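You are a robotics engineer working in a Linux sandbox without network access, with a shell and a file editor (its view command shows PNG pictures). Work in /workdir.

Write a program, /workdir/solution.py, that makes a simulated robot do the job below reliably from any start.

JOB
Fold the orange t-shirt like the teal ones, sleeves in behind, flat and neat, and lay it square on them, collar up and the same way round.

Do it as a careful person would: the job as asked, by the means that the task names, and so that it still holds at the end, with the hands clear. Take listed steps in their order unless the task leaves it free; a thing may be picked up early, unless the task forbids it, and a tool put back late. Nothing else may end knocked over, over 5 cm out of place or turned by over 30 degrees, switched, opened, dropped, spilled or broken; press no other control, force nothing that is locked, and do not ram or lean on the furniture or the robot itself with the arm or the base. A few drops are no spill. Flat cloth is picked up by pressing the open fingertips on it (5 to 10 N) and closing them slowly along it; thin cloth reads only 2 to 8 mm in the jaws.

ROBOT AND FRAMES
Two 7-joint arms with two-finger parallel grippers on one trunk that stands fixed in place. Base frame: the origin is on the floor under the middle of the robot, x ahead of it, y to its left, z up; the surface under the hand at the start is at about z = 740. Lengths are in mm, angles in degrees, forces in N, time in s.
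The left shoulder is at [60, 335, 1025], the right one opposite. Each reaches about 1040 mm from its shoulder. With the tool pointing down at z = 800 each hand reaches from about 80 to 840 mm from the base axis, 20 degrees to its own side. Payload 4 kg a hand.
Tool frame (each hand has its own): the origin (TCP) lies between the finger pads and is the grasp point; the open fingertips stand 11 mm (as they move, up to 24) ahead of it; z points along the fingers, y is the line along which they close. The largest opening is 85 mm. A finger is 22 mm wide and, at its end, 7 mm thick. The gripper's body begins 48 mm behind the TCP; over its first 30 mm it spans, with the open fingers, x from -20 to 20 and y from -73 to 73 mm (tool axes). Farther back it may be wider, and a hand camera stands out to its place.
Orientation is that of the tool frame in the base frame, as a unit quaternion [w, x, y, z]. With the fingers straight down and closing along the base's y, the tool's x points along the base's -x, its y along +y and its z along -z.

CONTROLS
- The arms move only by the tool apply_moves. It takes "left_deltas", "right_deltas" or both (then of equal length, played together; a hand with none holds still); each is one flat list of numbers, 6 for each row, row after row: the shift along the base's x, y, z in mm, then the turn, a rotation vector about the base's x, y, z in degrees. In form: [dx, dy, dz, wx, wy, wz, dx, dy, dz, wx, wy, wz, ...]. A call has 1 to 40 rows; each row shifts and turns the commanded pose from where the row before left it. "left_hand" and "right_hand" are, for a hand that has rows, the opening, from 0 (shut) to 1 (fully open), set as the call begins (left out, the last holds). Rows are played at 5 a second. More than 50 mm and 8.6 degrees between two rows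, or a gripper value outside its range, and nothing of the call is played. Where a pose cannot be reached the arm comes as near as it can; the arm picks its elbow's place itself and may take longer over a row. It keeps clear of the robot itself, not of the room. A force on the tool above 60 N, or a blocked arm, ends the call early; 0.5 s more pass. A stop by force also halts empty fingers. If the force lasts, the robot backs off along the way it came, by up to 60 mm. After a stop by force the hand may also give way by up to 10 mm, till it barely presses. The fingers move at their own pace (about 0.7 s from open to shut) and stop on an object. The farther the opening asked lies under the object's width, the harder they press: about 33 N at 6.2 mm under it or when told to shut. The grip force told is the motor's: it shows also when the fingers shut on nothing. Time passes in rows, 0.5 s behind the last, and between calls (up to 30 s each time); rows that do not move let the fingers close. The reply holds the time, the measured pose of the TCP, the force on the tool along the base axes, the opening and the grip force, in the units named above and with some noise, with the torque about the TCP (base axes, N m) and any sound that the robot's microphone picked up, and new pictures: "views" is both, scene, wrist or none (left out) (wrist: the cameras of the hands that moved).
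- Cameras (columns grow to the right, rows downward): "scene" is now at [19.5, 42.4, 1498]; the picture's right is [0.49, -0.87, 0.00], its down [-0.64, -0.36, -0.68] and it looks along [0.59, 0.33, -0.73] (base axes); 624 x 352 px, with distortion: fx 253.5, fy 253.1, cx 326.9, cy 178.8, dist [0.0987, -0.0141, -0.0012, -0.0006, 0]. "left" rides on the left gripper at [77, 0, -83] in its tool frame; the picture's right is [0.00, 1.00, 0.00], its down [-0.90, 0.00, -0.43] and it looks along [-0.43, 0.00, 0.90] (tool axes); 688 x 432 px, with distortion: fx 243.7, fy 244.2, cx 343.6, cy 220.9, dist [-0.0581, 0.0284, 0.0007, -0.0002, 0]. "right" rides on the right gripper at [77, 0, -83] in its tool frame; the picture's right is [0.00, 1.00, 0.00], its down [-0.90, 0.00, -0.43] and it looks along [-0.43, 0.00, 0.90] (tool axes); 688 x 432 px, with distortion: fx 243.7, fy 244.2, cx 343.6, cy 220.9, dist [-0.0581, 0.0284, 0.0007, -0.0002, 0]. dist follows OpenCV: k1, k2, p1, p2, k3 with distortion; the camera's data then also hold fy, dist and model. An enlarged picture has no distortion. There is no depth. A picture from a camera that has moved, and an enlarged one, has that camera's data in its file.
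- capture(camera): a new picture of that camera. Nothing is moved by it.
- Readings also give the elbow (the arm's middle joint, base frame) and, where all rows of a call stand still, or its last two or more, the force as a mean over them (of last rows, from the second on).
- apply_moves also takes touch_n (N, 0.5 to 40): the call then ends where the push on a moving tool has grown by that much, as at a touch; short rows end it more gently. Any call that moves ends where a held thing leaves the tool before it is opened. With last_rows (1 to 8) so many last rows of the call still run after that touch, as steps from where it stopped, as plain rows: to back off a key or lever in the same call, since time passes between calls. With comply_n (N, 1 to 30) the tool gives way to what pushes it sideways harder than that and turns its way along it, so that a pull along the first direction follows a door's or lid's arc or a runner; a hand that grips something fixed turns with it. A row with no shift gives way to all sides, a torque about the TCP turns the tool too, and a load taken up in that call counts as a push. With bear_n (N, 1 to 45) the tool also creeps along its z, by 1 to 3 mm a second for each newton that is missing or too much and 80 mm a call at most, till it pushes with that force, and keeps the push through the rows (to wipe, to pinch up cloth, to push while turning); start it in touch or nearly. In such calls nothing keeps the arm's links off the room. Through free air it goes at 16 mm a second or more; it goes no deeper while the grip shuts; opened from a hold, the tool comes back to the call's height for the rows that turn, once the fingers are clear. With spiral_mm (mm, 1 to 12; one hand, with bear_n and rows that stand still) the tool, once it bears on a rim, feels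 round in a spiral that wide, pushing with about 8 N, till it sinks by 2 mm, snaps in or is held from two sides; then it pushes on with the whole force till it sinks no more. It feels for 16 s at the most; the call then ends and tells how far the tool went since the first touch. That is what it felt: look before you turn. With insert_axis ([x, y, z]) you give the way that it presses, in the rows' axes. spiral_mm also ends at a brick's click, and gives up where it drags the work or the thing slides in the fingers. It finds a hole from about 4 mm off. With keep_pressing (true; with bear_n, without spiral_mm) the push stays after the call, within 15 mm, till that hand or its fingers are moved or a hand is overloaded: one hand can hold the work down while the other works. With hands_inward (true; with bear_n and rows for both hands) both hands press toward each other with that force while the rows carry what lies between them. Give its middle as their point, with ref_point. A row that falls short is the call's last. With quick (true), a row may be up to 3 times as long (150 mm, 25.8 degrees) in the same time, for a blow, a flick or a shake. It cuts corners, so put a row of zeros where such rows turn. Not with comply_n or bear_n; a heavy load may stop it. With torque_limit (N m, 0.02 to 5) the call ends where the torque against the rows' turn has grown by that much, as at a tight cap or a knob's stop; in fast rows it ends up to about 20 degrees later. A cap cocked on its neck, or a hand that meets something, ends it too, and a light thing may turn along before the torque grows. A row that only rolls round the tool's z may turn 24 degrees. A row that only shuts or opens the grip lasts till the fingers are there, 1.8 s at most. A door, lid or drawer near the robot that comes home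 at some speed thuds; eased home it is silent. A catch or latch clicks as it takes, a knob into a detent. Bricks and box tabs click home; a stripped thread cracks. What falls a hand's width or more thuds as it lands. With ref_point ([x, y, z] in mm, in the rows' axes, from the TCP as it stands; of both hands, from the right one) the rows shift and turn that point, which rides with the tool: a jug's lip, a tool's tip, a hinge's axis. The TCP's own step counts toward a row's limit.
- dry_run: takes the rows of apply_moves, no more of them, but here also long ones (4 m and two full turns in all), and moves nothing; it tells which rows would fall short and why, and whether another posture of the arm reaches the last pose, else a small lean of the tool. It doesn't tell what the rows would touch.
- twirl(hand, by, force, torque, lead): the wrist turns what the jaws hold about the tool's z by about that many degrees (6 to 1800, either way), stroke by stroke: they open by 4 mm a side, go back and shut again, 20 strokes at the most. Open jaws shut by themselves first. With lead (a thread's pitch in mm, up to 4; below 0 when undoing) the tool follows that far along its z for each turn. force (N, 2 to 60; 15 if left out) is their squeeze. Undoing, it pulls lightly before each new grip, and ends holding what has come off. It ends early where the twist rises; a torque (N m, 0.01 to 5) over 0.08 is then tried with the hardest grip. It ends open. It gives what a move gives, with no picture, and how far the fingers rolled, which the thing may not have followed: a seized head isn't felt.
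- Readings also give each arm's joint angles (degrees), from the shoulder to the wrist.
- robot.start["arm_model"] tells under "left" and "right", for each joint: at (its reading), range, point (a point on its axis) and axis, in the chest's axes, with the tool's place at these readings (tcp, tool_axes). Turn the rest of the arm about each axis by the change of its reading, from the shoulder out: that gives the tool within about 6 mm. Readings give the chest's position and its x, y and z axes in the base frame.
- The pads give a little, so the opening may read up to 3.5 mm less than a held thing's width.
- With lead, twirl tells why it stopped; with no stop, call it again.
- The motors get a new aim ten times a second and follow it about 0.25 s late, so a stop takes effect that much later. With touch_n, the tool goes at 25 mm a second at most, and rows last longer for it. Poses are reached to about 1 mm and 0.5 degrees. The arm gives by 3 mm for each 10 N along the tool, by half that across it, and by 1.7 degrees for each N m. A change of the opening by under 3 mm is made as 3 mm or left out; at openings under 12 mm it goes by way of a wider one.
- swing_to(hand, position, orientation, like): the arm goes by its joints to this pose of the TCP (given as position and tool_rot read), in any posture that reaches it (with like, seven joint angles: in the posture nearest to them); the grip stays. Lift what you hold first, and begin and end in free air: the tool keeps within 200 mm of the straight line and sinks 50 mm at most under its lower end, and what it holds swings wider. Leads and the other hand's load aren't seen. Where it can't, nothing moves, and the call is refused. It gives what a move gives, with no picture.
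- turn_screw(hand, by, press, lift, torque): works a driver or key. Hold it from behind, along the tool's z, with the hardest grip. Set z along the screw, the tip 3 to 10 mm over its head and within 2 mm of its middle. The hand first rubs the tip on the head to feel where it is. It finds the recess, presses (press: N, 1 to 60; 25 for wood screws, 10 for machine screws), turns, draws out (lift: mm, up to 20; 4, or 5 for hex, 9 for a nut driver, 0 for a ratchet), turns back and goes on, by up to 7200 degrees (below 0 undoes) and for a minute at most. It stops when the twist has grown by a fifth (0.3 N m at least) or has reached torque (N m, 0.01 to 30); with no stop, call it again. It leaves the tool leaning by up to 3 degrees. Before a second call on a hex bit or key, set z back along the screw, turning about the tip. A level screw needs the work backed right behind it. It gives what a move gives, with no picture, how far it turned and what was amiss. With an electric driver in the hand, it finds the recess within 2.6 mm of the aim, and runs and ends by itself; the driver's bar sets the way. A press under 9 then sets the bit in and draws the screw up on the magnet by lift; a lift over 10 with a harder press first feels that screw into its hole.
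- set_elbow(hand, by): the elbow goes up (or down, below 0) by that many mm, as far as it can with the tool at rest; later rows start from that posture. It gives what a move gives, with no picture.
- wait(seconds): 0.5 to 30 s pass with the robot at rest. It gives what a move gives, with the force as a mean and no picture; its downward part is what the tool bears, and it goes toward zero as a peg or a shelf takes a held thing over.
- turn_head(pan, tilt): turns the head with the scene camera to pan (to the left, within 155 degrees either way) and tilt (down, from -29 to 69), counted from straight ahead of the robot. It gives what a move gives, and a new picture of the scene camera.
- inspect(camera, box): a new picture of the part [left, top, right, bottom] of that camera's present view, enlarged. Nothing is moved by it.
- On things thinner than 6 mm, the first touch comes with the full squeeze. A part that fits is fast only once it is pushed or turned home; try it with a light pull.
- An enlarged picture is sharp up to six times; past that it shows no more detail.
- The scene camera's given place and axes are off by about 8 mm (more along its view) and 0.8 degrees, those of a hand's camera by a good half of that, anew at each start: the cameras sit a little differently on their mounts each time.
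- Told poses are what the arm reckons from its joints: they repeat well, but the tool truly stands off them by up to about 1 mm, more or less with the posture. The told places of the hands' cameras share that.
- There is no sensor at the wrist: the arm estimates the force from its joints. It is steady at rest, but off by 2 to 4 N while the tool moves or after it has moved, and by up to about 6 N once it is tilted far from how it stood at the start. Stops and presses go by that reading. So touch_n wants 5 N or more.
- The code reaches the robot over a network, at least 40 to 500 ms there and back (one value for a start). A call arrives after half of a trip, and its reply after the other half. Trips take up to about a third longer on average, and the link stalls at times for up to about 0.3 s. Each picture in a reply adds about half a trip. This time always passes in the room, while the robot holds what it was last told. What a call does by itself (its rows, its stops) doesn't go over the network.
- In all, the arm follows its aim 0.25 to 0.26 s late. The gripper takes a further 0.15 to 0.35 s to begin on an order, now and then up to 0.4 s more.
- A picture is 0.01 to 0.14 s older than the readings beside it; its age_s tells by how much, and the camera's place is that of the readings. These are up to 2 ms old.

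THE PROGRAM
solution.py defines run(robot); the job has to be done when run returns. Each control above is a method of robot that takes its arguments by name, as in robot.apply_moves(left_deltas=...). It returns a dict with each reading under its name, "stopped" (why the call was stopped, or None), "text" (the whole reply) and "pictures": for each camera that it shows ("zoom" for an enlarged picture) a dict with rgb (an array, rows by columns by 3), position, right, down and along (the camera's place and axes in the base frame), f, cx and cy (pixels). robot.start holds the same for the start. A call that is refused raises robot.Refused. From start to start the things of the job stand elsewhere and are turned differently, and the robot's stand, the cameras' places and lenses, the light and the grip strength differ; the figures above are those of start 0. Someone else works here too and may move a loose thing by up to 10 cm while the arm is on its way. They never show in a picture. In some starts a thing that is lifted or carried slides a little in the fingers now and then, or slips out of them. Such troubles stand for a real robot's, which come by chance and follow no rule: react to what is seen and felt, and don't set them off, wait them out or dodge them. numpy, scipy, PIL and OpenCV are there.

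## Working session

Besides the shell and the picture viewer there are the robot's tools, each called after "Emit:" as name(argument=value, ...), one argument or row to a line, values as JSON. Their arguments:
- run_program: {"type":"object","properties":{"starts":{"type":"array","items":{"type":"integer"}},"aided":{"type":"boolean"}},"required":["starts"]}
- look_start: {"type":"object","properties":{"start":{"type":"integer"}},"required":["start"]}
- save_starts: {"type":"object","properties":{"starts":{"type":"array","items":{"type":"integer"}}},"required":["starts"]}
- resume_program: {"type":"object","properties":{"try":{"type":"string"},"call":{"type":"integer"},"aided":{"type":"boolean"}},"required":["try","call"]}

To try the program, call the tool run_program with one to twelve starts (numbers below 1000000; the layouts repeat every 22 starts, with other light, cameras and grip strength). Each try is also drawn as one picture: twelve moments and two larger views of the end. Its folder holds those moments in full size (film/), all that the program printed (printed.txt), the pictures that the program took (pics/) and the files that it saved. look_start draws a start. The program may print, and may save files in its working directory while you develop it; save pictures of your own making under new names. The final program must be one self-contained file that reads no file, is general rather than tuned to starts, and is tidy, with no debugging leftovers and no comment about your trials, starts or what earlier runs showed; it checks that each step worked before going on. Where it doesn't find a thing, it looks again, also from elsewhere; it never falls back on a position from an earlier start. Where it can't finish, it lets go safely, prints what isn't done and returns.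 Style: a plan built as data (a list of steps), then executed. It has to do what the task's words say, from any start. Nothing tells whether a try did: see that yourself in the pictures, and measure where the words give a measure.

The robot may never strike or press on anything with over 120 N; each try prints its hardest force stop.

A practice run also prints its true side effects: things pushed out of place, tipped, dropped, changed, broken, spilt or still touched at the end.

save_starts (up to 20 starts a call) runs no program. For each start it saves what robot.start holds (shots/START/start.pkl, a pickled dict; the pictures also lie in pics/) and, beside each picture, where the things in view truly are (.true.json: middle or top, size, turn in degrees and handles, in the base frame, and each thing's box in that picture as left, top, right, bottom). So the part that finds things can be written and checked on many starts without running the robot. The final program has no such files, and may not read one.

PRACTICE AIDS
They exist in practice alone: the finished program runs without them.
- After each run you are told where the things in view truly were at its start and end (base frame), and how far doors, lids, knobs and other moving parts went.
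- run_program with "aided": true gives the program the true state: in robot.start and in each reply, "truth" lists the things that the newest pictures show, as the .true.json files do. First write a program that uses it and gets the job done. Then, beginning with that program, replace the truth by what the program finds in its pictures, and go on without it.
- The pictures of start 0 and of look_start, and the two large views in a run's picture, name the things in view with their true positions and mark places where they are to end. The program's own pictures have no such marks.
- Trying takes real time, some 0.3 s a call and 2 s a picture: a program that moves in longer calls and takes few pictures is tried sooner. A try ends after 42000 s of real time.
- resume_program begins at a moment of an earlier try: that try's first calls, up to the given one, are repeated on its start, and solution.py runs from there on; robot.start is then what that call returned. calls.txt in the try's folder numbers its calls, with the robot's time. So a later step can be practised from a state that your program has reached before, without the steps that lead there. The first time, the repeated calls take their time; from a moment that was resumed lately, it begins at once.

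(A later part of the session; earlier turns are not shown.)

```bash
cd /workdir && cat src/a_head.py src/b_vision.py
```

```text
"""Spread a crumpled t-shirt, fold it like those on the pile and lay it on them.

Lengths are in mm, angles in degrees, forces in N, all in the base frame.
"""
import contextlib
import functools
import itertools
from collections import Counter
from dataclasses import dataclass, field, replace
from typing import Callable

import cv2
import numpy as np
from scipy import ndimage, optimize
from scipy.spatial.distance import cdist
from scipy.spatial.transform import Rotation

TABLE_Z = 740.0
HANDS = ("left", "right")
SIDE = {"left": 1, "right": -1}
OTHER = {"left": "right", "right": "left"}


class Setback(Exception):
    """A step did not work; the plan may go back and try again."""


# ---------------------------------------------------------------- plane geometry

def unit(angle):
    a = np.radians(angle)
    return np.stack([np.cos(a), np.sin(a)], -1)


def heading(v):
    v = np.asarray(v, float)
    return np.degrees(np.arctan2(v[..., 1], v[..., 0]))


def wrap(angle, period=360):
    return (angle + period / 2) % period - period / 2


def length(v):
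    return np.linalg.norm(v, axis=-1)


def lifted(xy, height):
    """Places on the table, raised to a height over it."""
    xy = np.asarray(xy, float)
    return np.concatenate([xy, np.broadcast_to(TABLE_Z + np.asarray(height, float), xy.shape[:-1])[..., None]], -1)


@dataclass
class Frame:
    """Axes on the table: the second points along `angle`, the first to its right."""
    origin: np.ndarray
    angle: float

    def axes(self):
        return unit([self.angle - 90, self.angle])

    def world(self, points):
        return self.origin + np.asarray(points, float) @ self.axes()

    def local(self, points):
        return (np.asarray(points, float) - self.origin) @ self.axes().T


@dataclass
class Box(Frame):
    """A rectangle about its middle."""
    size: np.ndarray

    @staticmethod
    def around(points, angle=None):
        if angle is None:
            angle = cv2.minAreaRect(np.float32(points))[2]
        frame = Frame(np.zeros(2), angle)
        low, high = frame.local(points).min(0), frame.local(points).max(0)
        return Box(frame.world((low + high) / 2), angle, high - low)

    def corners(self):
        return self.world(np.array([[-1, -1], [1, -1], [1, 1], [-1, 1]]) * self.size / 2)

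    def outside(self, points):
        """How far points lie outside; below zero within."""
        over = np.abs(self.local(points)) - self.size / 2
        return length(np.maximum(over, 0)) + np.minimum(over.max(-1), 0)


# ---------------------------------------------------------------- pictures

def disc(radius):
    size = 2 * max(int(round(radius)), 1) + 1
    return cv2.getStructuringElement(cv2.MORPH_ELLIPSE, (size, size))


def morph(mask, operation, radius):
    return cv2.morphologyEx(mask.astype(np.uint8), operation, disc(radius)) > 0


def largest(mask):
    """The largest patch of a mask, with its holes filled."""
    outlines, _ = cv2.findContours(mask.astype(np.uint8), cv2.RETR_EXTERNAL, cv2.CHAIN_APPROX_NONE)
    patch = np.zeros(mask.shape, np.uint8)
    if outlines:
        cv2.drawContours(patch, [max(outlines, key=cv2.contourArea)], -1, 1, -1)
    return patch > 0


def rim(mask):
    """The outline of a mask's largest patch, as (column, row) points."""
    outlines, _ = cv2.findContours(mask.astype(np.uint8), cv2.RETR_EXTERNAL, cv2.CHAIN_APPROX_NONE)
    return max(outlines, key=cv2.contourArea)[:, 0].astype(float) if outlines else np.zeros((0, 2))


class View:
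    """A picture with its camera's place, corrected for how the camera sits on its mount."""

    def __init__(self, camera, picture, mount):
        self.camera, self.picture = camera, picture
        self.rgb = np.ascontiguousarray(picture["rgb"], np.uint8)
        self.focal = np.array([picture["f"], picture.get("fy", picture["f"])], float)
        self.centre = np.array([picture["cx"], picture["cy"]], float)
        self.dist = np.array(picture.get("dist", np.zeros(5)), float)
        self.mount(mount)

    def mount(self, offset):
        told = np.array([self.picture[k] for k in ("right", "down", "along")], float)
        self.position = np.array(self.picture["position"], float) + offset[:3] @ told
        self.axes = Rotation.from_rotvec(offset[3:], degrees=True).as_matrix() @ told

    def distort(self, flat):
        k1, k2, p1, p2, k3 = self.dist
        x, y = flat[..., 0], flat[..., 1]
        r2 = np.minimum(x * x + y * y, 4.0)
        gain = 1 + r2 * (k1 + r2 * (k2 + r2 * k3))
        return np.stack([x * gain + 2 * p1 * x * y + p2 * (r2 + 2 * x * x),
                         y * gain + 2 * p2 * x * y + p1 * (r2 + 2 * y * y)], -1)

    def project(self, xy, z):
        seen = (np.asarray(xy) - self.position[:2]) @ self.axes[:, :2].T
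        seen = seen + (np.asarray(z)[..., None] - self.position[2]) * self.axes[:, 2]
        flat = np.clip(seen[..., :2] / np.maximum(seen[..., 2:], 1e-3), -5, 5)
        return self.distort(flat) * self.focal + self.centre

    def bearings(self, pixels):
        """Sight lines through pixels, in the camera's axes."""
        aim = (np.asarray(pixels, float) - self.centre) / self.focal
        flat = aim.copy()
        for _ in range(8):
            flat += aim - self.distort(flat)
        return np.concatenate([flat, np.ones_like(flat[..., :1])], -1)

    def meet(self, bearings, z):
        rays = bearings @ self.axes
        return self.position[:2] + rays[..., :2] * (z - self.position[2]) / np.minimum(rays[..., 2:], -0.02)

    def locate(self, pixels, z):
        return self.meet(self.bearings(pixels), z)

    def sample(self, image, xy, z):
        """An image of this view's size, read at a grid of places at height z."""
        pixels = np.float32(self.project(xy, z))
        return cv2.remap(np.float32(image), pixels[..., 0], pixels[..., 1], cv2.INTER_LINEAR)

    def clear(self):
        """The pixels that the camera's own open fingers don't hide."""
        rows, columns = np.indices(self.rgb.shape[:2])
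        if self.camera == "scene":
            return rows >= 0
        x, y = np.abs(columns - self.centre[0]) / self.focal[0], (rows - self.centre[1]) / self.focal[1]
        bright = self.rgb.max(2)
        dark = morph(bright < 0.3 * np.percentile(bright, 95), cv2.MORPH_OPEN, self.focal[0] / 80)
        return ~(morph(dark & (y > 0.12) & (x < 0.45 + 1.6 * y), cv2.MORPH_DILATE, self.focal[0] / 22) | (y > 0.6))

    def colours(self):
        """Masks of the orange cloth, the teal cloth, the blue of the chest print and the bare table."""
        rgb = cv2.GaussianBlur(self.rgb, (0, 0), 0.6).astype(np.float32)
        few = rgb[::4, ::4].reshape(-1, 3)
        pale = few[few.min(1) > 0.65 * few.max(1)]
        white = np.full(3, 200.0)
        if len(pale) > 200:
            white = np.median(pale[pale[:, 1] >= np.percentile(pale[:, 1], 75)], 0) + 1
        rgb *= white.mean() / white
        hue, saturation, value = cv2.split(cv2.cvtColor(rgb / 255, cv2.COLOR_RGB2HSV))
        lit = value > 0.06
        return {"orange": lit & (hue > 20) & (hue < 56) & (saturation > 0.47),
                "teal": lit & (hue > 160) & (hue < 202) & (saturation > 0.27),
                "blue": lit & (hue > 202) & (hue < 250) & (saturation > 0.2),
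                "bare": (value > 0.4 * white.mean() / 255) & (saturation < 0.2)}


def hull(mask):
    filled = np.zeros(mask.shape, np.uint8)
    if mask.any():
        cv2.fillConvexPoly(filled, cv2.convexHull(np.argwhere(mask)[:, ::-1].astype(np.int32)), 1)
    return filled > 0


def table_outline(view):
    """The table top: the smooth, bright area that has the shirts on it."""
    grey = cv2.GaussianBlur(view.rgb.min(2).astype(np.float32), (0, 0), 1.0)
    slope = np.hypot(*np.gradient(np.log(grey + 10)))
    colours = view.colours()
    cloth = morph(colours["orange"] | colours["teal"], cv2.MORPH_OPEN, 2)
    plain = (slope < 0.03) & (grey > 0.45 * np.percentile(grey, 95))
    labels, _ = ndimage.label(morph(plain, cv2.MORPH_OPEN, 3))
    patches = [labels == k for k in 1 + np.flatnonzero(np.bincount(labels.ravel())[1:] > 6000)]
    patches = [patch for patch in patches if (hull(patch) & cloth).sum() > 300]
    if not patches:
        return None
    top = morph(max(patches, key=lambda patch: grey[patch].mean()), cv2.MORPH_DILATE, 2)
    table = Box.around(view.locate(rim(top), TABLE_Z))
    return table if table.size.min() > 450 and table.size.max() < 2500 else None


def table_edge_points(view, table, span):
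    """Sight lines to the table's four edges near where they are expected, and each one's side."""
    grey, clear = view.rgb.min(2), view.clear()
    steps = np.arange(-span - 10, span + 10.1)
    bearings, sides = [], []
    for side in range(4):
        edge = Frame(table.origin, table.angle + 90 * side)
        half, away = table.size[side % 2] / 2, table.size[1 - side % 2] / 2
        stations = np.arange(25 - half, half - 25, 20)
        places = edge.world(np.stack(np.meshgrid(stations, away + steps, indexing="ij"), -1))
        profile = view.sample(grey, places, TABLE_Z)
        fall = -ndimage.gaussian_filter1d(profile, 2.0, axis=1, order=1)
        at = 10 + fall[:, 10:-10].argmax(1)
        rows = np.arange(len(at))
        inner, outer = profile[rows, at - 9], profile[rows, at + 9]
        good = (view.sample(clear, places, TABLE_Z).min(1) > 0.99) & (outer < 0.8 * inner)
        good &= (inner > 0.5 * np.percentile(grey, 95)) & (np.abs(profile[:, 0] - inner) < 0.15 * inner)
        bearings.append(view.bearings(view.project(places[rows, at][good], TABLE_Z)))
        sides.append(np.full(good.sum(), side))
    return np.concatenate(bearings), np.concatenate(sides)


def calibrate(views, table):
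    """Fit the table's rectangle and the cameras' mounts so that all views agree on its edges."""
    cameras = ("scene",) + HANDS
    spread = np.array([[6, 6, 10, 0.6, 0.6, 0.6]] + 2 * [[3, 3, 5, 0.35, 0.35, 0.35]])
    mounts = np.zeros((3, 6))

    def unpack(x):
        for view in views:
            view.mount(x[5:].reshape(3, 6)[cameras.index(view.camera)])
        return Box(x[:2], x[2], x[3:5]), x[5:].reshape(3, 6)

    def misfit(x, edges):
        box, offsets = unpack(x)
        parts = [(offsets / spread).ravel()]
        for view, (bearings, sides) in zip(views, edges):
            points = view.meet(bearings, TABLE_Z)
            off = ((points - box.origin) * unit(box.angle + 90 * sides)).sum(1) - box.size[1 - sides % 2] / 2
            off *= 500 / np.hypot(length(points - view.position[:2]), view.position[2] - TABLE_Z)
            parts.append(0.5 * np.sign(off) * np.sqrt(np.log1p((off / 1.5) ** 2)))
        return np.concatenate(parts)

    for span in (40, 10):
        edges = [table_edge_points(view, table, span) for view in views]
        x = np.r_[table.origin, table.angle, table.size, mounts.ravel()]
        scale = np.r_[5, 5, 0.5, 5, 5, spread.ravel()]
        table, mounts = unpack(optimize.least_squares(misfit, x, x_scale=scale, args=(edges,), max_nfev=30).x)
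    return table, dict(zip(cameras, mounts))
```

```bash
cd /workdir && cat src/c_shirt.py
```

```text
# ---------------------------------------------------------------- the shirts
# The spread shirt's own frame has its origin in the middle of the hem and points to the collar.

HALF_SHIRT = np.array([(156, 0), (157, 264), (200, 254), (244, 336), (133, 394), (53, 438), (20, 428)], float)
SHIRT = np.vstack([HALF_SHIRT, HALF_SHIRT[::-1] * [-1, 1]])
HEM, CUFF = HALF_SHIRT[0], HALF_SHIRT[3]
CORNER_PAIRS = {"hem": [HEM * [-1, 1], HEM], "cuffs": [CUFF * [-1, 1], CUFF],
                "left side": [HEM * [-1, 1], CUFF * [-1, 1]], "right side": [HEM, CUFF]}
PRINT = Box(np.array([0.0, 298.0]), 90, np.array([90.0, 62.0]))
LONGEST = 520  # the greatest distance between two points of the shirt
COLLAR_RISE = 6  # how far the collar of a folded shirt stands above its chest
CELL = 2.0


def along_outline(corners, step):
    """Evenly spaced points round a closed outline."""
    ring = np.vstack([corners, corners[:1]])
    run = np.r_[0, np.cumsum(length(np.diff(ring, axis=0)))]
    at = np.arange(0, run[-1], step)
    return np.c_[np.interp(at, run, ring[:, 0]), np.interp(at, run, ring[:, 1])]


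@dataclass
class Tip:
    """A corner of an outline; `cover` is the share of a small disc round it that is cloth."""
    place: np.ndarray
    inward: float
    cover: float


class Sighting:
    """A map, as from straight above, of the cloth of one colour in a view."""

    def __init__(self, view, colour, near, z, table, reach=440):
        steps = np.arange(-reach, reach, CELL)
        self.view, self.colour, self.z, self.corner = view, colour, z, np.asarray(near, float) - reach
        self.places = near + np.stack(np.meshgrid(steps, steps), -1)
        colours = view.colours()
        layers = view.sample(np.dstack([colours[colour], colours["blue"], view.clear()]), self.places, z) > 0.5
        self.seen = layers[..., 2]
        plain = morph(layers[..., 0] & self.seen & (table.outside(self.places) < 20), cv2.MORPH_OPEN, 1)
        check = morph(morph(layers[..., 1] & self.seen, cv2.MORPH_OPEN, 1), cv2.MORPH_CLOSE, 8)
        self.mask = largest(plain | morph(plain | check, cv2.MORPH_CLOSE, 8) & morph(check, cv2.MORPH_DILATE, 14)
                            & hull(largest(morph(plain, cv2.MORPH_CLOSE, 8))))
        self.area = self.mask.sum() * CELL ** 2
        if self.area < 1500:
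            raise Setback(f"the {colour} cloth is not in view")
        self.centre = self.places[self.mask].mean(0)
        self.print = self.places[check & self.mask]
        outline = ndimage.gaussian_filter1d(self.corner + CELL * rim(self.mask), 1.0, axis=0, mode="wrap")
        self.outline = along_outline(outline, 3)
        self.open_edge = self.read(morph(self.seen, cv2.MORPH_ERODE, 3), self.outline) > 0.5

    def read(self, layer, points):
        cells = (np.asarray(points, float) - self.corner) / CELL
        return ndimage.map_coordinates(np.asarray(layer, float), [cells[..., 1], cells[..., 0]], order=1, mode="nearest")

    def edge(self, start, direction, inset=0):
        """The place on a ray that lies `inset` short of where the ray leaves the cloth."""
        steps = np.arange(-40, 480.0)
        within = np.flatnonzero(self.read(self.mask, start + steps[:, None] * unit(direction)) > 0.5)
        if not len(within):
            raise Setback("the cloth's edge is not where it should be")
        return start + (steps[within[-1]] - inset) * unit(direction)

    def tips(self, bluntest=0.43, radius=36):
        kernel = np.float32(disc(radius / CELL))
        offsets = np.indices(kernel.shape)[::-1] - len(kernel) // 2
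        cover, *pull = (self.read(cv2.filter2D(np.float32(self.mask), -1, np.float32(k / kernel.sum())), self.outline)
                        for k in (kernel, *(kernel * offsets)))
        sharp = (cover == ndimage.minimum_filter1d(cover, 25, mode="wrap")) & (cover < bluntest) & self.open_edge
        tips = [Tip(self.outline[k], float(heading([pull[0][k], pull[1][k]])), cover[k]) for k in np.flatnonzero(sharp)]
        return sorted(tips, key=lambda tip: tip.cover)

    def drift(self, views):
        """The shift and the turn of the cloth since, going by newer views that may show only parts of it."""
        layers = []
        for view in views:
            colours = view.colours()
            layers.append(view.sample(np.dstack([colours[self.colour], colours["bare"] & view.clear()]),
                                      self.places[::2, ::2], self.z) > 0.5)
        cloth, bare = np.any(layers, 0).transpose(2, 0, 1)
        evidence, pivot = np.pad(np.float32(cloth & ~bare) - bare, 32), (self.centre - self.corner) / (2 * CELL)
        turns, steps = np.arange(-45, 46, 3.0), 2 * CELL * np.arange(-32, 33)
        shifts = np.stack(np.meshgrid(steps, steps), -1)
        scores = np.array([cv2.matchTemplate(evidence, cv2.warpAffine(
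            np.float32(self.mask[::2, ::2]), cv2.getRotationMatrix2D(pivot, -turn, 1), cloth.shape), cv2.TM_CCORR)
            - 2 * length(shifts) - 4 * abs(turn) for turn in turns])
        turn, row, column = np.unravel_index(scores.argmax(), scores.shape)
        return shifts[row, column], turns[turn]


def distance_beyond(mask):
    return CELL * (ndimage.distance_transform_edt(~mask) - ndimage.distance_transform_edt(mask))


def drawn(outline, cell, cells):
    """A mask of an outline, with the origin in its middle."""
    return cv2.fillPoly(np.zeros((cells, cells), np.uint8), [np.int32(np.round(outline / cell + cells // 2))], 1)


BEYOND_SHIRT = distance_beyond(drawn(SHIRT, CELL, 600) > 0)


@dataclass
class Lie:
    """How the shirt lies: spread in `frame`, with whatever reaches past `crease` folded back."""
    frame: Frame
    crease: Frame
    misfit: float = 0.0

    def mirrored(self, points):
        return self.crease.world(self.crease.local(points) * [1, -1])

    def place(self, points):
        local = self.crease.local(self.frame.world(points))
        return self.crease.world(np.stack([local[..., 0], np.abs(local[..., 1])], -1))

    def beyond_layers(self, points):
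        """How far points lie outside each of the two layers."""
        cells = self.frame.local(np.stack([points, self.mirrored(points)])) / CELL + len(BEYOND_SHIRT) // 2
        return ndimage.map_coordinates(BEYOND_SHIRT, [cells[..., 1], cells[..., 0]], order=1, mode="nearest")

    def doubled(self, point):
        """Whether other cloth lies on or under this point of the shirt."""
        place = self.place(point)
        return self.beyond_layers(place[None]).max() < 5 and self.crease.local(place)[1] > 35


def straight_edges(outline, count=4):
    """Frames, pointing inward, on the lines that an outline touches over the longest stretches."""
    angles = np.arange(0, 360, 3.0)
    depth = outline @ unit(angles).T
    touching = np.exp((depth.min(0) - depth) / 12).sum(0)
    peaks = np.flatnonzero(touching == ndimage.maximum_filter1d(touching, 11, mode="wrap"))
    return [Frame(outline[depth[:, k].argmin()], angles[k]) for k in peaks[np.argsort(-touching[peaks])[:count]]]


@functools.lru_cache(maxsize=1)
def fit_shirt(sighting):
    """Explain what is seen as the shirt lying open or folded once along one of its straight edges."""
    seen, beyond_seen, shirt = sighting.outline[::4], distance_beyond(sighting.mask), along_outline(SHIRT, 18)
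    printed = sighting.print[::len(sighting.print) // 12 + 1]
    middle = np.array([0, 230])

    def lie(x):
        return Lie(Frame(x[:2] - middle[1] * unit(x[2]), wrap(x[2])), Frame(sighting.centre - x[3] * unit(x[4]), x[4]))

    def misfit(x):
        trial = lie(x)
        off_print = PRINT.outside(trial.frame.local(np.stack([printed, trial.mirrored(printed)]))).min(0)
        off = np.r_[np.maximum(trial.beyond_layers(seen).min(0), -trial.crease.local(seen)[:, 1]),
                    -np.maximum(sighting.read(beyond_seen, trial.place(shirt)), 0), np.maximum(off_print, 0)]
        return np.where(off > 0, 1.4, -0.8) * np.sqrt(np.log1p((off / 12) ** 2) / len(seen))

    steps = 8.0 * np.arange(-70, 70)
    grid, fits = sighting.centre + np.stack(np.meshgrid(steps, steps), -1), []
    for crease in [*straight_edges(sighting.outline), Frame(sighting.centre - [900, 0], 0)]:
        unfolded = np.maximum(*(sighting.read(sighting.mask, g) for g in (grid, Lie(None, crease).mirrored(grid))))
        guesses = []
        for angle in range(0, 360, 10):
            shape = np.float32(drawn(Frame(0, angle).world(SHIRT - middle), 8, 73))
            place = grid.reshape(-1, 2)[cv2.filter2D(unfolded, -1, shape, borderType=cv2.BORDER_CONSTANT).argmax()]
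            guesses.append(np.r_[place, angle, crease.local(sighting.centre)[1], crease.angle])
        guesses.sort(key=lambda x: (misfit(x) ** 2).sum())
        fits += [optimize.least_squares(misfit, x, x_scale=[4, 4, 1, 4, 1], max_nfev=15) for x in guesses[:7]]
    best = min(fits, key=lambda fit: fit.cost)
    found = replace(lie(best.x), misfit=2 * best.cost)
    if found.crease.local(best.x[:2])[1] < 0:
        hem, centre = found.mirrored(found.frame.world([(0, 0), middle]))
        found.frame = Frame(hem, float(heading(centre - hem)))
    return found


def free_pairs(sighting):
    """The pairs of the shirt's corners that show as tips of the outline, with no other cloth on or under them."""
    if sighting.area < 65000 or fit_shirt(sighting).misfit > 1:
        return {}
    lie, tips = fit_shirt(sighting), sighting.tips(0.48)

    def tip_at(corner):
        place, (reach, cover) = lie.place(corner), (80, 0.48) if corner[1] > 0 else (40, 0.385)
        near = [tip for tip in tips if length(tip.place - place) < reach and tip.cover < cover]
        return None if lie.doubled(corner) else min(near, key=lambda tip: length(tip.place - place), default=None)

    pairs = {name: [tip_at(corner) for corner in corners] for name, corners in CORNER_PAIRS.items()}
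    return {name: pair for name, pair in pairs.items() if all(pair)}


def face_down(sighting):
    """Whether the chest lies open to view and yet shows no print."""
    lie = fit_shirt(sighting)
    in_view = lie.crease.local(lie.frame.world(PRINT.origin))[1] > 35 and not lie.doubled(PRINT.origin)
    return bool(in_view and len(sighting.print) < 100)


def match_outline(sighting, outline):
    """The frame in which an outline of the shirt, print up, covers the cloth, and how far the cloth departs from it.

    Open sleeves may be tucked in, so cloth that is missing there doesn't count.
    """
    points, beyond = along_outline(outline, 8), distance_beyond(sighting.mask)
    chest = sighting.print.mean(0)
    angle = 90 + heading(chest - sighting.outline.mean(0)) - heading(PRINT.origin - points.mean(0))
    points = points[(np.abs(points[:, 0]) < 115) | (points[:, 1] < 200)]

    def gaps(x):
        return sighting.read(beyond, Frame(x[:2], x[2]).world(points - PRINT.origin))

    x = optimize.least_squares(gaps, np.r_[chest, angle], x_scale=[4, 4, 1], loss="soft_l1", f_scale=4).x
    frame = Frame(Frame(x[:2], x[2]).world(-PRINT.origin), float(wrap(x[2])))
    within = [cv2.pointPolygonTest(np.float32(outline), point, True) for point in frame.local(sighting.outline)]
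    return frame, max(gaps(x).max(), -min(within))


def pile_box(sighting):
    """The pile's rectangle, pointing to the collar: the print lies toward the other end."""
    box = Box.around(sighting.outline)
    angle = box.angle + (90 if box.size[0] > box.size[1] else 0)
    if len(sighting.print) < 200 or not sighting.open_edge.all():
        raise Setback("the pile is not in full view")
    if (sighting.print.mean(0) - box.origin) @ unit(angle) > 0:
        angle += 180
    return Box.around(sighting.outline, wrap(angle))
```

```bash
cd /workdir && cat src/d_arms.py
```

```text
# ---------------------------------------------------------------- arms
# A pose is [x, y, z, yaw, lean_x, lean_y]: the place of the shut fingertips, the side on
# which the hand camera sits, and how the fingers lean away from straight down.

SHOULDER = {hand: np.array([60.0, 335.0 * SIDE[hand], 1025.0]) for hand in HANDS}
UPPER_ARM, FOREARM, WRIST_TO_TIP, TCP_TO_TIP = 421.0, 314.0, 334.0, 24.0
WRIST_REACH, TIP_REACH = 728.0, 1057.0
FULL_OPENING = 85.0
ROW_SHIFT, ROW_TURN = 44.0, 8.0
LEANS = np.array([p for p in itertools.product(range(-84, 85, 4), repeat=2) if np.hypot(*p) <= 85], float)

# Balls that enclose a hand: place in the tool's axes from the fingertips, and radius.
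HAND_BALLS = np.array([(0, 25, -15, 25), (0, -25, -15, 25), (0, 42, -78, 32), (0, -42, -78, 32), (0, 0, -135, 48),
                       *((75, y, -120, 27) for y in (-68, -23, 23, 68)), (55, 0, -195, 42),
                       *((0, 0, z, 50) for z in (-200, -270, -334))], float)
BALL_RADII = np.r_[HAND_BALLS[:, 3], 4 * [88], 3 * [55]]  # hand, upper arm, forearm


def pointing(lean):
    tilt = np.radians(length(lean))[..., None]
    return np.concatenate([np.sin(tilt) * unit(heading(lean)), -np.cos(tilt)], -1)


def leaning(lean):
    return Rotation.from_rotvec(lean @ [[0, -1, 0], [1, 0, 0]], degrees=True)


def tool_rotation(pose):
    rolled = Rotation.from_rotvec(pose[..., 3:4] * [0, 0, 1], degrees=True)
    return leaning(pose[..., 4:]) * rolled * Rotation.from_rotvec([np.pi, 0, 0])


def tool_place(pose):
    return pose[:3] - TCP_TO_TIP * pointing(pose[4:])


def corner_drop(lean):
    """How far the lowest corner of leaning fingertips lies under their middle."""
    return 11 * np.sin(np.radians(length(lean)))


def bearing(hand, place):
    return heading(np.asarray(place)[..., :2] - SHOULDER[hand][:2])


def posture(hand, tip, lean):
    """Elbow, wrist, and whether the arm takes this pose at ease with its elbow up."""
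    along = pointing(lean)
    wrist = tip - WRIST_TO_TIP * along
    span = length(wrist - SHOULDER[hand])[..., None]
    out = (wrist - SHOULDER[hand]) / span
    across = np.cross([0, 0, 1], out)
    across /= length(across)[..., None] + 1e-9
    foot = np.minimum((UPPER_ARM ** 2 - FOREARM ** 2 + span ** 2) / (2 * span), UPPER_ARM)
    elbow = SHOULDER[hand] + foot * out + np.sqrt(UPPER_ARM ** 2 - foot ** 2) * np.cross(out, across)
    forearm = (wrist - elbow) / length(wrist - elbow)[..., None]
    easy = (span[..., 0] > 270) & (span[..., 0] < 712) & (wrist[..., 0] > 170)
    easy &= ((forearm * along).sum(-1) > -0.29) & ((np.cross(forearm, along) * across).sum(-1) > 0.3)
    return elbow, wrist, easy


def pose_at(hand, xy, height, yaw, lean=(0, 0)):
    """The pose at a height over the table, leaning as nearly as wished as the arm allows."""
    tip, leans = lifted(xy, height), np.vstack([lean, LEANS])
    _, wrist, easy = posture(hand, tip, leans)
    short = np.maximum(length(wrist - SHOULDER[hand]) - WRIST_REACH, 0)
    return np.r_[tip, yaw, leans[np.argmin(length(leans - lean) + 1000 * ~easy + 50 * short)]]


def least_lean(hand, tips, line=None):
    """The smallest lean out or in, roughly along `line` if given, that reaches each place; 120 where none does."""
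    tips = np.asarray(tips, float)
    off = 0 if line is None else wrap(bearing(hand, tips) - line, 180)
    out = unit(bearing(hand, tips) - off + np.clip(off, -15, 15))
    tilt = np.full(tips.shape[:-1], 120.0)
    for trial in sorted(range(-18, 67, 6), key=abs, reverse=True):
        tilt = np.where(posture(hand, tips, trial * out)[2], trial, tilt)
    return tilt[..., None] * out


def strain(left, right, closing=None):
    """How awkward it is to have both hands at these places: leaning far, or arms close.

    To pinch there, `closing` is the angle between the fingers' travel and the line of the hands.
    """
    cost, limbs, uppers = 0, [], []
    for hand, tips in zip(HANDS, (left, right)):
        lean = least_lean(hand, tips, None if closing is None else heading(left - right) + closing + 90)
        low = tips[..., 2] < TABLE_Z + 100
        cost = cost + (length(lean) / np.where(low, 20, 45)) ** 2 + 30 * (length(lean) > 90)
        elbow, wrist, _ = posture(hand, tips, lean)
        limbs.append(np.concatenate([np.linspace(elbow, wrist, 4), np.linspace(wrist, tips, 4)[1:]]))
        uppers.append(np.linspace(SHOULDER[hand], elbow, 4)[:3])
    gap = np.min([length(a[:, None] - b).min((0, 1)) - thicker for a, b, thicker in (
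        (*limbs, 0), (uppers[0], limbs[1], 35), (uppers[1], limbs[0], 35))], 0)
    cost = cost + (np.maximum(np.minimum(210, 0.9 * length(left - right)) - gap, 0) / 25) ** 2
    return cost + (np.maximum(90 - (left - right)[..., 1], 0) / 55) ** 2


def balls(hand, poses):
    """The middles of the balls that enclose a hand and its arm, for each of some poses."""
    poses = np.array(poses)
    elbow, wrist, _ = posture(hand, poses[:, :3], poses[:, 4:])
    arm = np.concatenate([np.linspace(SHOULDER[hand], elbow, 5)[:4], np.linspace(elbow, wrist, 4)[:3]])
    tool = poses[:, None, :3] + HAND_BALLS[:, :3] @ tool_rotation(poses).inv().as_matrix()
    return np.concatenate([tool, arm.swapaxes(0, 1)], 1)


def clearance(lefts, rights):
    """The gap between the two hands and arms, for each of some left poses with each of some right ones."""
    a, b = balls("left", lefts), balls("right", rights)
    gaps = cdist(a.reshape(-1, 3), b.reshape(-1, 3)).reshape(*a.shape[:2], *b.shape[:2])
    return ((gaps - BALL_RADII[:, None, None]).min(1) - BALL_RADII).min(2)


def easiest(options):
    """From each hand's poses and their costs, the cheapest that keep clear of each other, and the cost."""
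    alone = {hand: poses[costs.argmin()] for hand, (poses, costs) in options.items()}
    if len(alone) == 1 or clearance([alone["left"]], [alone["right"]]).min() > 32:
        return alone, sum(costs.min() for _, costs in options.values())
    (lefts, left_costs), (rights, right_costs) = (options[hand] for hand in HANDS)
    gap = clearance(lefts, rights)
    cost = left_costs[:, None] + right_costs + (np.maximum(32 - gap, 0) / 15) ** 2 + 1000 * (gap < 10)
    left, right = np.unravel_index(cost.argmin(), cost.shape)
    return {"left": lefts[left], "right": rights[right]}, cost.min()


@dataclass
class Pinch:
    """Where to pinch and along which line; `later` lists (place, turn) pairs to be reached with that grip."""
    place: np.ndarray
    closing: float
    slack: float = 15
    later: list = field(default_factory=list)
    camera_side: float = None
    lean: tuple = (0, 0)

    def options(self, hand, most=120):
        """The easiest poses with both fingertips on the table, and their costs."""
        swerve, flip, tilt = (a.ravel() for a in np.meshgrid(
            np.arange(-4, 5) * self.slack / 1.5, np.arange(-3, 4, 2) * 90, np.arange(-56, 57, 4)))
        yaw = wrap(self.closing) + flip + swerve
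        leans = tilt[:, None] * unit(yaw)
        tips = lifted(np.tile(self.place, (len(yaw), 1)), corner_drop(leans))
        easy = posture(hand, tips, leans)[2] & (tilt > -40)
        cost = (swerve / self.slack) ** 2 + (length(leans - self.lean) / 22) ** 2 + 1000 * ~easy
        for place, turn in [(self.place, 0), *self.later]:
            roll = np.abs(yaw + turn - bearing(hand, place))
            cost += (roll / 200) ** 2 + (np.maximum(roll - 128, 0) / 12) ** 2
        if self.camera_side is not None:
            cost += 1 - np.cos(np.radians(yaw - self.camera_side))
        best = np.argsort(cost)[:most]
        return np.c_[tips, yaw, leans][best], cost[best]


def pinch_poses(pinches):
    return easiest({hand: pinch.options(hand) for hand, pinch in pinches.items()})


def raised(pose, by):
    return pose + [0, 0, by, 0, 0, 0]


def shifted(hand, pose, by=(0, 0), up=0):
    return pose_at(hand, pose[:2] + by, pose[2] - TABLE_Z + up, pose[3], pose[4:])


def pair_angle(left, right):
    """The direction from the right hand to the left, counted so that the arms never cross."""
    return 90 + wrap(heading(left - right) - 90)


def parted(poses, apart=290, height=125):
    """The two poses, moved so far from each other and from the table that either hand can roll freely."""
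    line = poses["left"][:2] - poses["right"][:2]
    step = max(apart - length(line), 0) / 2 * unit(heading(line))
    return {hand: shifted(hand, pose, SIDE[hand] * step, max(TABLE_Z + height - pose[2], 0))
            for hand, pose in poses.items()}


def leaned_apart(poses):
    """The poses, leaning away from each other if the hands or arms would be too close."""
    if len(poses) < 2 or clearance([poses["left"]], [poses["right"]]).min() > 18:
        return poses
    changes, options = 1.5 * LEANS[length(LEANS) < 27], {}
    for hand, pose in poses.items():
        possible = changes[posture(hand, pose[:3], pose[4:] + changes)[2] | ~changes.any(1)]
        options[hand] = pose + np.pad(possible, ((0, 0), (4, 0))), (length(possible) / 16) ** 2
    return easiest(options)[0]


def in_step(*stations):
    """Ways for the hands from stations, each of which gives a pose for every hand."""
    stations = [leaned_apart(station) for station in stations]
    return {hand: [station[hand] for station in stations] for hand in stations[0]}


class Arms:
    """Moves the hands through poses and checks that they got there."""

    def __init__(self, robot):
        self.robot, self.reading = robot, robot.start

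    def pose(self, hand):
        w, x, y, z = self.reading[hand + "_tool_rot"]
        turn = Rotation.from_quat([x, y, z, w])
        along = turn.apply([0, 0, 1])
        tip = np.array(self.reading[hand + "_position"]) + TCP_TO_TIP * along
        lean = np.degrees(np.arccos(np.clip(-along[2], -1, 1))) * unit(heading(along))
        yaw = heading((leaning(lean).inv() * turn).apply([1, 0, 0]))
        forearm = heading(tip - WRIST_TO_TIP * along - self.reading[hand + "_elbow"])
        about = forearm - SIDE[hand] * self.reading[hand + "_joint angles"][6]
        return np.r_[tip, about + wrap(yaw - about), lean]

    def poses(self):
        return {hand: self.pose(hand) for hand in HANDS}

    def span(self):
        return length(self.pose("left")[:3] - self.pose("right")[:3])

    def width(self, hand):
        return self.reading[hand + "_gripper_width"]

    def holds(self, hand):
        return 0.8 < self.width(hand) < 20

    def check_hold(self, hands):
        for hand in hands:
            if not self.holds(hand):
                raise Setback(f"no cloth in the {hand} hand")

    def rows(self, ways, pace):
        ways = {hand: np.array([self.pose(hand), *way]) for hand, way in ways.items()}
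        legs = np.array([np.diff(way, axis=0) for way in ways.values()])
        counts = np.maximum(length(legs[..., :3]) / ROW_SHIFT, length(legs[..., 3:]) / ROW_TURN).max(0)
        rows, gaps = [], []
        for leg, count in enumerate(counts):
            if count < 0.03 and leg + 1 < len(counts):
                continue
            for n in itertools.count(max(int(np.ceil(count / pace)), 1)):
                chains = {hand: np.linspace(way[leg], way[leg + 1], n + 1) for hand, way in ways.items()}
                part = np.array([[np.r_[tool_place(b) - tool_place(a),
                                        (tool_rotation(b) * tool_rotation(a).inv()).as_rotvec(degrees=True)]
                                  for a, b in zip(chain, chain[1:])] for chain in chains.values()])
                if length(part[..., 3:]).max() <= 1.05 * ROW_TURN * max(pace, 1):
                    break
            rows.append(part.round(4))
            gaps.extend(clearance(*(chains.get(hand, [self.pose(hand)] * (n + 1)) for hand in HANDS)).diagonal())
        if min(gaps) < min(gaps[0], 0) - 3:
            raise Setback("the hands would meet")
        return np.concatenate(rows, axis=1)

    def move(self, ways, pace=1.0, opening=None, **options):
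        """Lead each hand of `ways` through its poses, all in step."""
        rows = self.rows(ways, pace)
        if opening is not None:
            options.update({hand + "_hand": opening / FULL_OPENING for hand in ways})
        if pace > 1:
            options["quick"] = True
        for first in range(0, rows.shape[1], 40):
            deltas = {hand + "_deltas": part[first:first + 40].ravel().tolist() for hand, part in zip(ways, rows)}
            self.reading = self.robot.apply_moves(**deltas, **options)
            if self.reading["stopped"]:
                raise Setback(f"a move ended early ({self.reading['stopped']})")
        for hand, way in ways.items():
            if "bear_n" not in options and length(self.pose(hand)[:3] - way[-1][:3]) > 35:
                raise Setback(f"the {hand} hand fell short")

    def grip(self, hands, opening, **options):
        """Set the opening with the hands at rest."""
        for hand in hands:
            options.update({hand + "_deltas": [0.0] * 6, hand + "_hand": opening / FULL_OPENING})
        self.reading = self.robot.apply_moves(**options)

    def travel(self, poses, **options):
        """Bring the open, empty hands to these poses, well apart on the way."""
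        first, last = parted(self.poses()), parted(poses)
        rolled = {hand: np.r_[pose[:3], last[hand][3] - bearing(hand, last[hand]) + bearing(hand, pose), pose[4:]]
                  for hand, pose in first.items()}
        midway = parted({hand: (rolled[hand] + last[hand]) / 2 + [0, 10 * SIDE[hand], 0, 0, 0, 0] for hand in HANDS})
        self.move(in_step(first, rolled, midway, last), pace=2.5, opening=FULL_OPENING)
        for hand in HANDS:
            if not -60 < SIDE[hand] * self.reading[hand + "_joint angles"][2] < 42:
                self.square_up(hand)
        self.move(in_step(poses, poses), pace=2, **options)

    def square_up(self, hand):
        """Bring an arm that has swung its elbow far round back to its plain posture."""
        pose = self.pose(hand)
        x, y, z, w = tool_rotation(pose).as_quat()
        toward = float(bearing(hand, posture(hand, pose[:3], pose[4:])[1]))
        like = [-SIDE[hand] * toward, 30, 0, 80, 0, 70, SIDE[hand] * (toward - float(pose[3]))]
        with contextlib.suppress(self.robot.Refused):
            self.reading = self.robot.swing_to(hand=hand, position=tool_place(pose).tolist(),
                                               orientation=[w, x, y, z], like=like)

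    def stretch(self, angle, expected):
        """Move the hands apart along a line until the cloth between them pulls; gives their distance then.

        The force reading is noisy, so a pull short of the expected distance only counts if it comes twice.
        """
        found = 0
        for _ in range(4):
            steps = np.r_[np.full(int(np.clip((LONGEST - self.span()) / 10, 1, 39)), 5.0), -2]
            rows = {hand + "_deltas": np.outer(SIDE[hand] * steps, np.r_[unit(angle), 0, 0, 0, 0]).ravel().tolist()
                    for hand in HANDS}
            self.reading = self.robot.apply_moves(**rows, touch_n=5, last_rows=1)
            self.check_hold(HANDS)
            if self.span() < found + 30:
                break
            found = self.span()
            if found > expected:
                break
        return found

    def pinch(self, poses, opening, thickness, force):
        """From above: press the open fingertips on the cloth and close them along it."""
        self.move({hand: [raised(pose, thickness + 12), raised(pose, thickness)] for hand, pose in poses.items()},
                  opening=opening)
        self.move({hand: [raised(pose, thickness - 2)] * 2 for hand, pose in poses.items()}, bear_n=force)
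        self.grip(poses, 0, bear_n=force)

    def release(self, hands, opening=26, sweep=(0, 0)):
        """Open, brush along the cloth by `sweep`, and draw the fingers back and up."""
        self.grip(hands, opening)
        poses = {hand: shifted(hand, self.pose(hand), sweep) for hand in hands}
        back = {hand: -30 * pointing(pose[4:]) for hand, pose in poses.items()}
        self.move(in_step(poses, *({hand: shifted(hand, poses[hand], back[hand][:2], back[hand][2] + up)
                                    for hand in hands} for up in (5, 48))))
```

```bash
cd /workdir && cat src/e_plan.py src/f_job.py
```

```text
# ---------------------------------------------------------------- where to work

def share_out(a, b, height=0, closing=None):
    """The cost of giving way `a` to the left hand and `b` to the right, and the other way round."""
    a, b = lifted(a, height), lifted(b, height)
    return np.stack([strain(a, b, closing).max(-1), strain(b, a, closing).max(-1)])


def handed(pinches):
    """Two pinches, each given to the hand that does it with less strain, and the cost."""
    a, b = (pinch.place[None] for pinch in pinches)
    choices = [dict(zip(hands, pinches)) for hands in (HANDS, HANDS[::-1])]
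    costs = share_out(a, b) + [pinch_poses(choice)[1] for choice in choices]
    return choices[costs.argmin()], costs.min()


def hands_at(pile):
    """The hands for the pile's left and right side, such that the arms don't cross."""
    return HANDS if unit(pile.angle) @ (pile.origin + [400, 0]) > 0 else HANDS[::-1]


class Sites:
    """The frames in which an outline fits on the table clear of the pile, and a cost for tight ones."""

    def __init__(self, table, pile, outline, most=900):
        self.table, self.pile, outline = table, pile, np.asarray(outline, float)
        points = np.concatenate([np.linspace(a, b, 5) for a, b in zip(outline, np.roll(outline, 1, 0))])
        points = np.vstack([points, (points + outline.mean(0)) / 2])
        x, y, angle = (a.ravel() for a in np.meshgrid(
            np.arange(380, 720, 25), np.arange(-600, 601, 30), np.arange(-180, 180, 15)))
        self.angle, self.axes = angle, unit(np.stack([angle - 90, angle], -1))
        self.origin = np.c_[x, y] - outline.mean(0) @ self.axes
        cost = self.tightness(points)
        keep = np.argsort(cost + np.hypot(x - 450, y) / 400)[:most]
        self.angle, self.axes, self.origin, self.cost = angle[keep], self.axes[keep], self.origin[keep], cost[keep]

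    def world(self, points):
        return self.origin[:, None] + np.asarray(points, float) @ self.axes

    def tightness(self, points, wanted=45):
        places = self.world(points)
        room = np.minimum(-self.table.outside(places).max(1), self.pile.outside(places).min(1) - 15)
        return (np.maximum(wanted - room, 0) / 20) ** 2

    def pinching(self, a, b, closing=90):
        """The cost of pinching at `a` with the left hand and `b` with the right, and the other way round."""
        return share_out(self.world([a]), self.world([b]), 0, closing)

    def frame(self, index):
        return Frame(self.origin[index], float(self.angle[index]))


@dataclass
class Laying:
    """How to lay the shirt out: it hangs `drop` long, and the hands end at the site's origin, in line along `angle`."""
    pinches: dict
    site: Frame
    angle: float
    drop: float
    cost: float


def plan_laying(pinches, sites, half, drop, way, rough, exact=lambda site: 0):
    """The best site for cloth held `half` to either side of its origin.

    With `way` 0 the left hand has the end on the site's left, with 1 the other, with None either.
    What follows there costs `rough` for each site; the likeliest sites are then weighed by `exact`.
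    """
    run, first = drop + 50, pair_angle(pinches["left"].place, pinches["right"].place)
    tracks = [sites.world([(x, run), (x, run / 2), (x, 0)]) for x in (-half, half)]
    angles = 90 + wrap(sites.angle + np.array([[90], [-90]]) - 90)
    costs = share_out(*tracks, [drop, drop / 2, 0]) + (np.maximum(np.abs(angles - 90) - 70, 0) / 12) ** 2
    costs += sites.cost + sites.tightness([(-80, run), (0, run), (80, run)], 20) + rough
    if way is not None:
        costs[1 - way] = np.inf
    plans, count = [], Counter()
    for choice in zip(*np.unravel_index(np.argsort(costs, None), costs.shape)):
        site, angle = sites.frame(choice[1]), float(angles[choice])
        if plans and costs[choice] >= min(plan.cost for plan in plans):
            break
        count[site.angle] += 1
        if count[site.angle] in (1, 3, 7):
            held = {hand: replace(pinch, later=[(site.world((0, y)) + SIDE[hand] * half * unit(angle), angle - first)
                                                for y in (0, run)]) for hand, pinch in pinches.items()}
            plans.append(Laying(held, site, angle, drop, costs[choice] + pinch_poses(held)[1] + exact(site)))
    return min(plans, key=lambda plan: plan.cost)


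def keeping_face(left, right, body):
    """The way of laying out that leaves the same face up, for a shirt that lies toward `body` from the hands."""
    return int((body - left) @ unit(heading(left - right) + 90) > 0)


# ---------------------------------------------------------------- looking and taking hold

class Job:
    """The robot and what it knows of the table, the pile and the shirt."""

    def __init__(self, robot):
        self.robot, self.arms = robot, Arms(robot)
        self.mounts = {camera: np.zeros(6) for camera in ("scene",) + HANDS}
        self.table = self.pile = self.pile_height = None
        self.teal = self.shirt = None  # the latest sightings
        self.frame, self.folded = None, ()  # the spread shirt's frame, and which of its sides are folded
        self.tries = Counter()

    def views(self, reading):
        return [View(camera, picture, self.mounts[camera]) for camera, picture in reading["pictures"].items()]

    def aside(self, hand, places):
        """A pose in which a hand waits, clear of these places."""
        out = max(SIDE[hand] * place[1] for place in places) + 350
        end = (SIDE[hand] * self.table.corners()[:, 1]).max()
        place = np.array([380, SIDE[hand] * max(350, min(out, end))])
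        return pose_at(hand, place, 300, bearing(hand, place))

    def go(self, poses, **options):
        """Bring hands to poses; a hand with none waits aside."""
        self.arms.travel({hand: poses[hand] if hand in poses else self.aside(hand, poses.values()) for hand in HANDS},
                         **options)

    def view_over(self, place, distance, yaw=None):
        """A picture from the nearer hand, held over a place."""
        hand = "left" if place[1] > 0 else "right"
        toward = bearing(hand, place)
        yaw = toward if yaw is None else toward + wrap(yaw - toward, 180)
        nearer = np.array([0, 25, 50, 100])[:, None]
        tips = lifted(place - (70 - 0.07 * distance) * unit(yaw), 0) - (distance - nearer)[..., None] * pointing(LEANS)
        cost = length(LEANS) + nearer / 3 + 1000 * ~posture(hand, tips, LEANS)[2]
        best = np.unravel_index(cost.argmin(), cost.shape)
        self.go({hand: np.r_[tips[best], yaw, LEANS[best[1]]]})
        return self.views(self.robot.capture(camera=hand))[0]

    def enlarged(self, sighting):
        view = sighting.view
        pixels = view.project(sighting.outline, sighting.z)
        box = np.r_[np.maximum(pixels.min(0) - 20, 0), np.minimum(pixels.max(0) + 20, view.rgb.shape[1::-1])]
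        reply = self.robot.inspect(camera=view.camera, box=box.astype(int).tolist())
        view = View(view.camera, reply["pictures"]["zoom"], self.mounts[view.camera])
        return Sighting(view, sighting.colour, sighting.centre, sighting.z, self.table)

    def look(self, colour, near, height, distance, yaw=None):
        """Map a cloth from above, moving the camera until all of it is in view."""
        for more in (0, 50, 100):
            sighting = Sighting(self.view_over(near, distance + more, yaw), colour, near, TABLE_Z + height, self.table)
            if sighting.open_edge.all():
                return self.enlarged(sighting)
            near = Box.around(sighting.outline).origin
        raise Setback(f"the {colour} cloth is not in full view")

    def look_at_shirt(self, near, distance=530, yaw=None):
        height = self.pile_height + 10 if self.pile.outside(near) < 0 else 4
        self.shirt = self.look("orange", near, height, distance, yaw)

    def look_at_pile(self, near):
        self.teal = self.look("teal", near, 0.7 * (self.pile_height or 0), 330)
        self.pile = pile_box(self.teal)

    def spot(self, colour, views):
        """The middle of the cloth of this colour on the table, if the views show any."""
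        places = np.concatenate([view.locate(np.argwhere(morph(view.colours()[colour], cv2.MORPH_OPEN, 2))[:, ::-1],
                                             TABLE_Z + 25) for view in views])
        places = places[self.table.outside(places) < 0]
        return np.median(places, 0) if len(places) > 200 else None

    def search(self, colour):
        """Look over the table from the head and both hands, then also to the sides, until the cloth shows."""
        for pan in (0, 35, -35):
            self.robot.turn_head(pan=pan, tilt=56)
            self.go({hand: overlooking(hand, pan) for hand in HANDS}, views="both")
            place = self.spot(colour, self.views(self.arms.reading))
            if place is not None:
                return place
        raise Setback(f"no {colour} cloth is to be seen on the table")

    def take(self, pinches, opening, thickness=3, hover=70, force=7, thinnest=0.8):
        """Pinch the shirt if it still lies as seen, a second time where too little was caught; gives the poses."""
        arms = self.arms
        poses, cost = pinch_poses(pinches)
        if cost >= 1000:
            raise Setback("the cloth cannot be reached there")
        self.go({hand: shifted(hand, pose, up=hover) for hand, pose in poses.items()}, views="wrist")
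        shift, turn = self.shirt.drift(self.views(arms.reading))
        if length(shift) > 14 or abs(turn) > 4:
            raise Setback("the shirt no longer lies where it was seen")
        arms.pinch(poses, opening, thickness, force)
        thin = [hand for hand in poses if arms.width(hand) < thinnest]
        if thin:
            arms.grip(thin, opening)
            arms.move({hand: [raised(poses[hand], thickness + 20)] for hand in thin})
            arms.pinch({hand: poses[hand] for hand in thin}, opening + 12, thickness, force + 2)
        arms.check_hold(poses)
        return poses


def overlooking(hand, pan=0):
    """A pose from which a hand's camera sees much of the table."""
    return pose_at(hand, [476, 380 * SIDE[hand] + 3 * pan], 437, pan, 15 * unit(pan))


def find_table(job):
    """Measure the table, and learn from its edges how the cameras sit on their mounts."""
    arms = job.arms
    views = job.views(job.robot.start)
    yaws = {hand: arms.pose(hand)[3] for hand in HANDS}
    arms.move({hand: [pose_at(hand, [430, 330 * SIDE[hand]], 386, share * yaws[hand]) for share in (1, 0.5, 0.5)]
               for hand in HANDS}, pace=2.5, views="wrist")
    views += job.views(arms.reading)
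    arms.move({hand: 2 * [overlooking(hand)] for hand in HANDS}, pace=2.5, views="wrist")
    views += job.views(arms.reading)
    for pan in (0, 25, -25):
        views += job.views(job.robot.turn_head(pan=pan, tilt=56))
        table = table_outline(views[-1])
        if table is not None:
            job.table, job.mounts = calibrate(views, table)
            return
    raise Setback("the table is not in view")


def find_pile(job):
    """Measure the pile; its height comes from seeing the print on it from two places."""
    if job.table is None:
        find_table(job)
    job.look_at_pile(job.search("teal"))
    first, hand = job.teal, job.teal.view.camera
    job.go({hand: shifted(hand, job.arms.pose(hand), (0, -150 * SIDE[hand]))})
    view = job.views(job.robot.capture(camera=hand))[0]
    second = job.enlarged(Sighting(view, "teal", first.centre, first.z, job.table))
    if len(second.print) < 0.8 * len(first.print):
        raise Setback("the pile is not in full view")
    heights = np.arange(150.0)
    a, b = (seen.view.locate(seen.view.project(seen.print.mean(0), seen.z), TABLE_Z + heights[:, None])
            for seen in (first, second))
    height = heights[length(a - b).argmin()] + COLLAR_RISE
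    job.pile = pile_box(Sighting(first.view, "teal", first.centre, TABLE_Z + 0.7 * height, job.table))
    job.pile_height = height


def find_shirt(job):
    job.look_at_shirt(job.search("orange"), 440)
```

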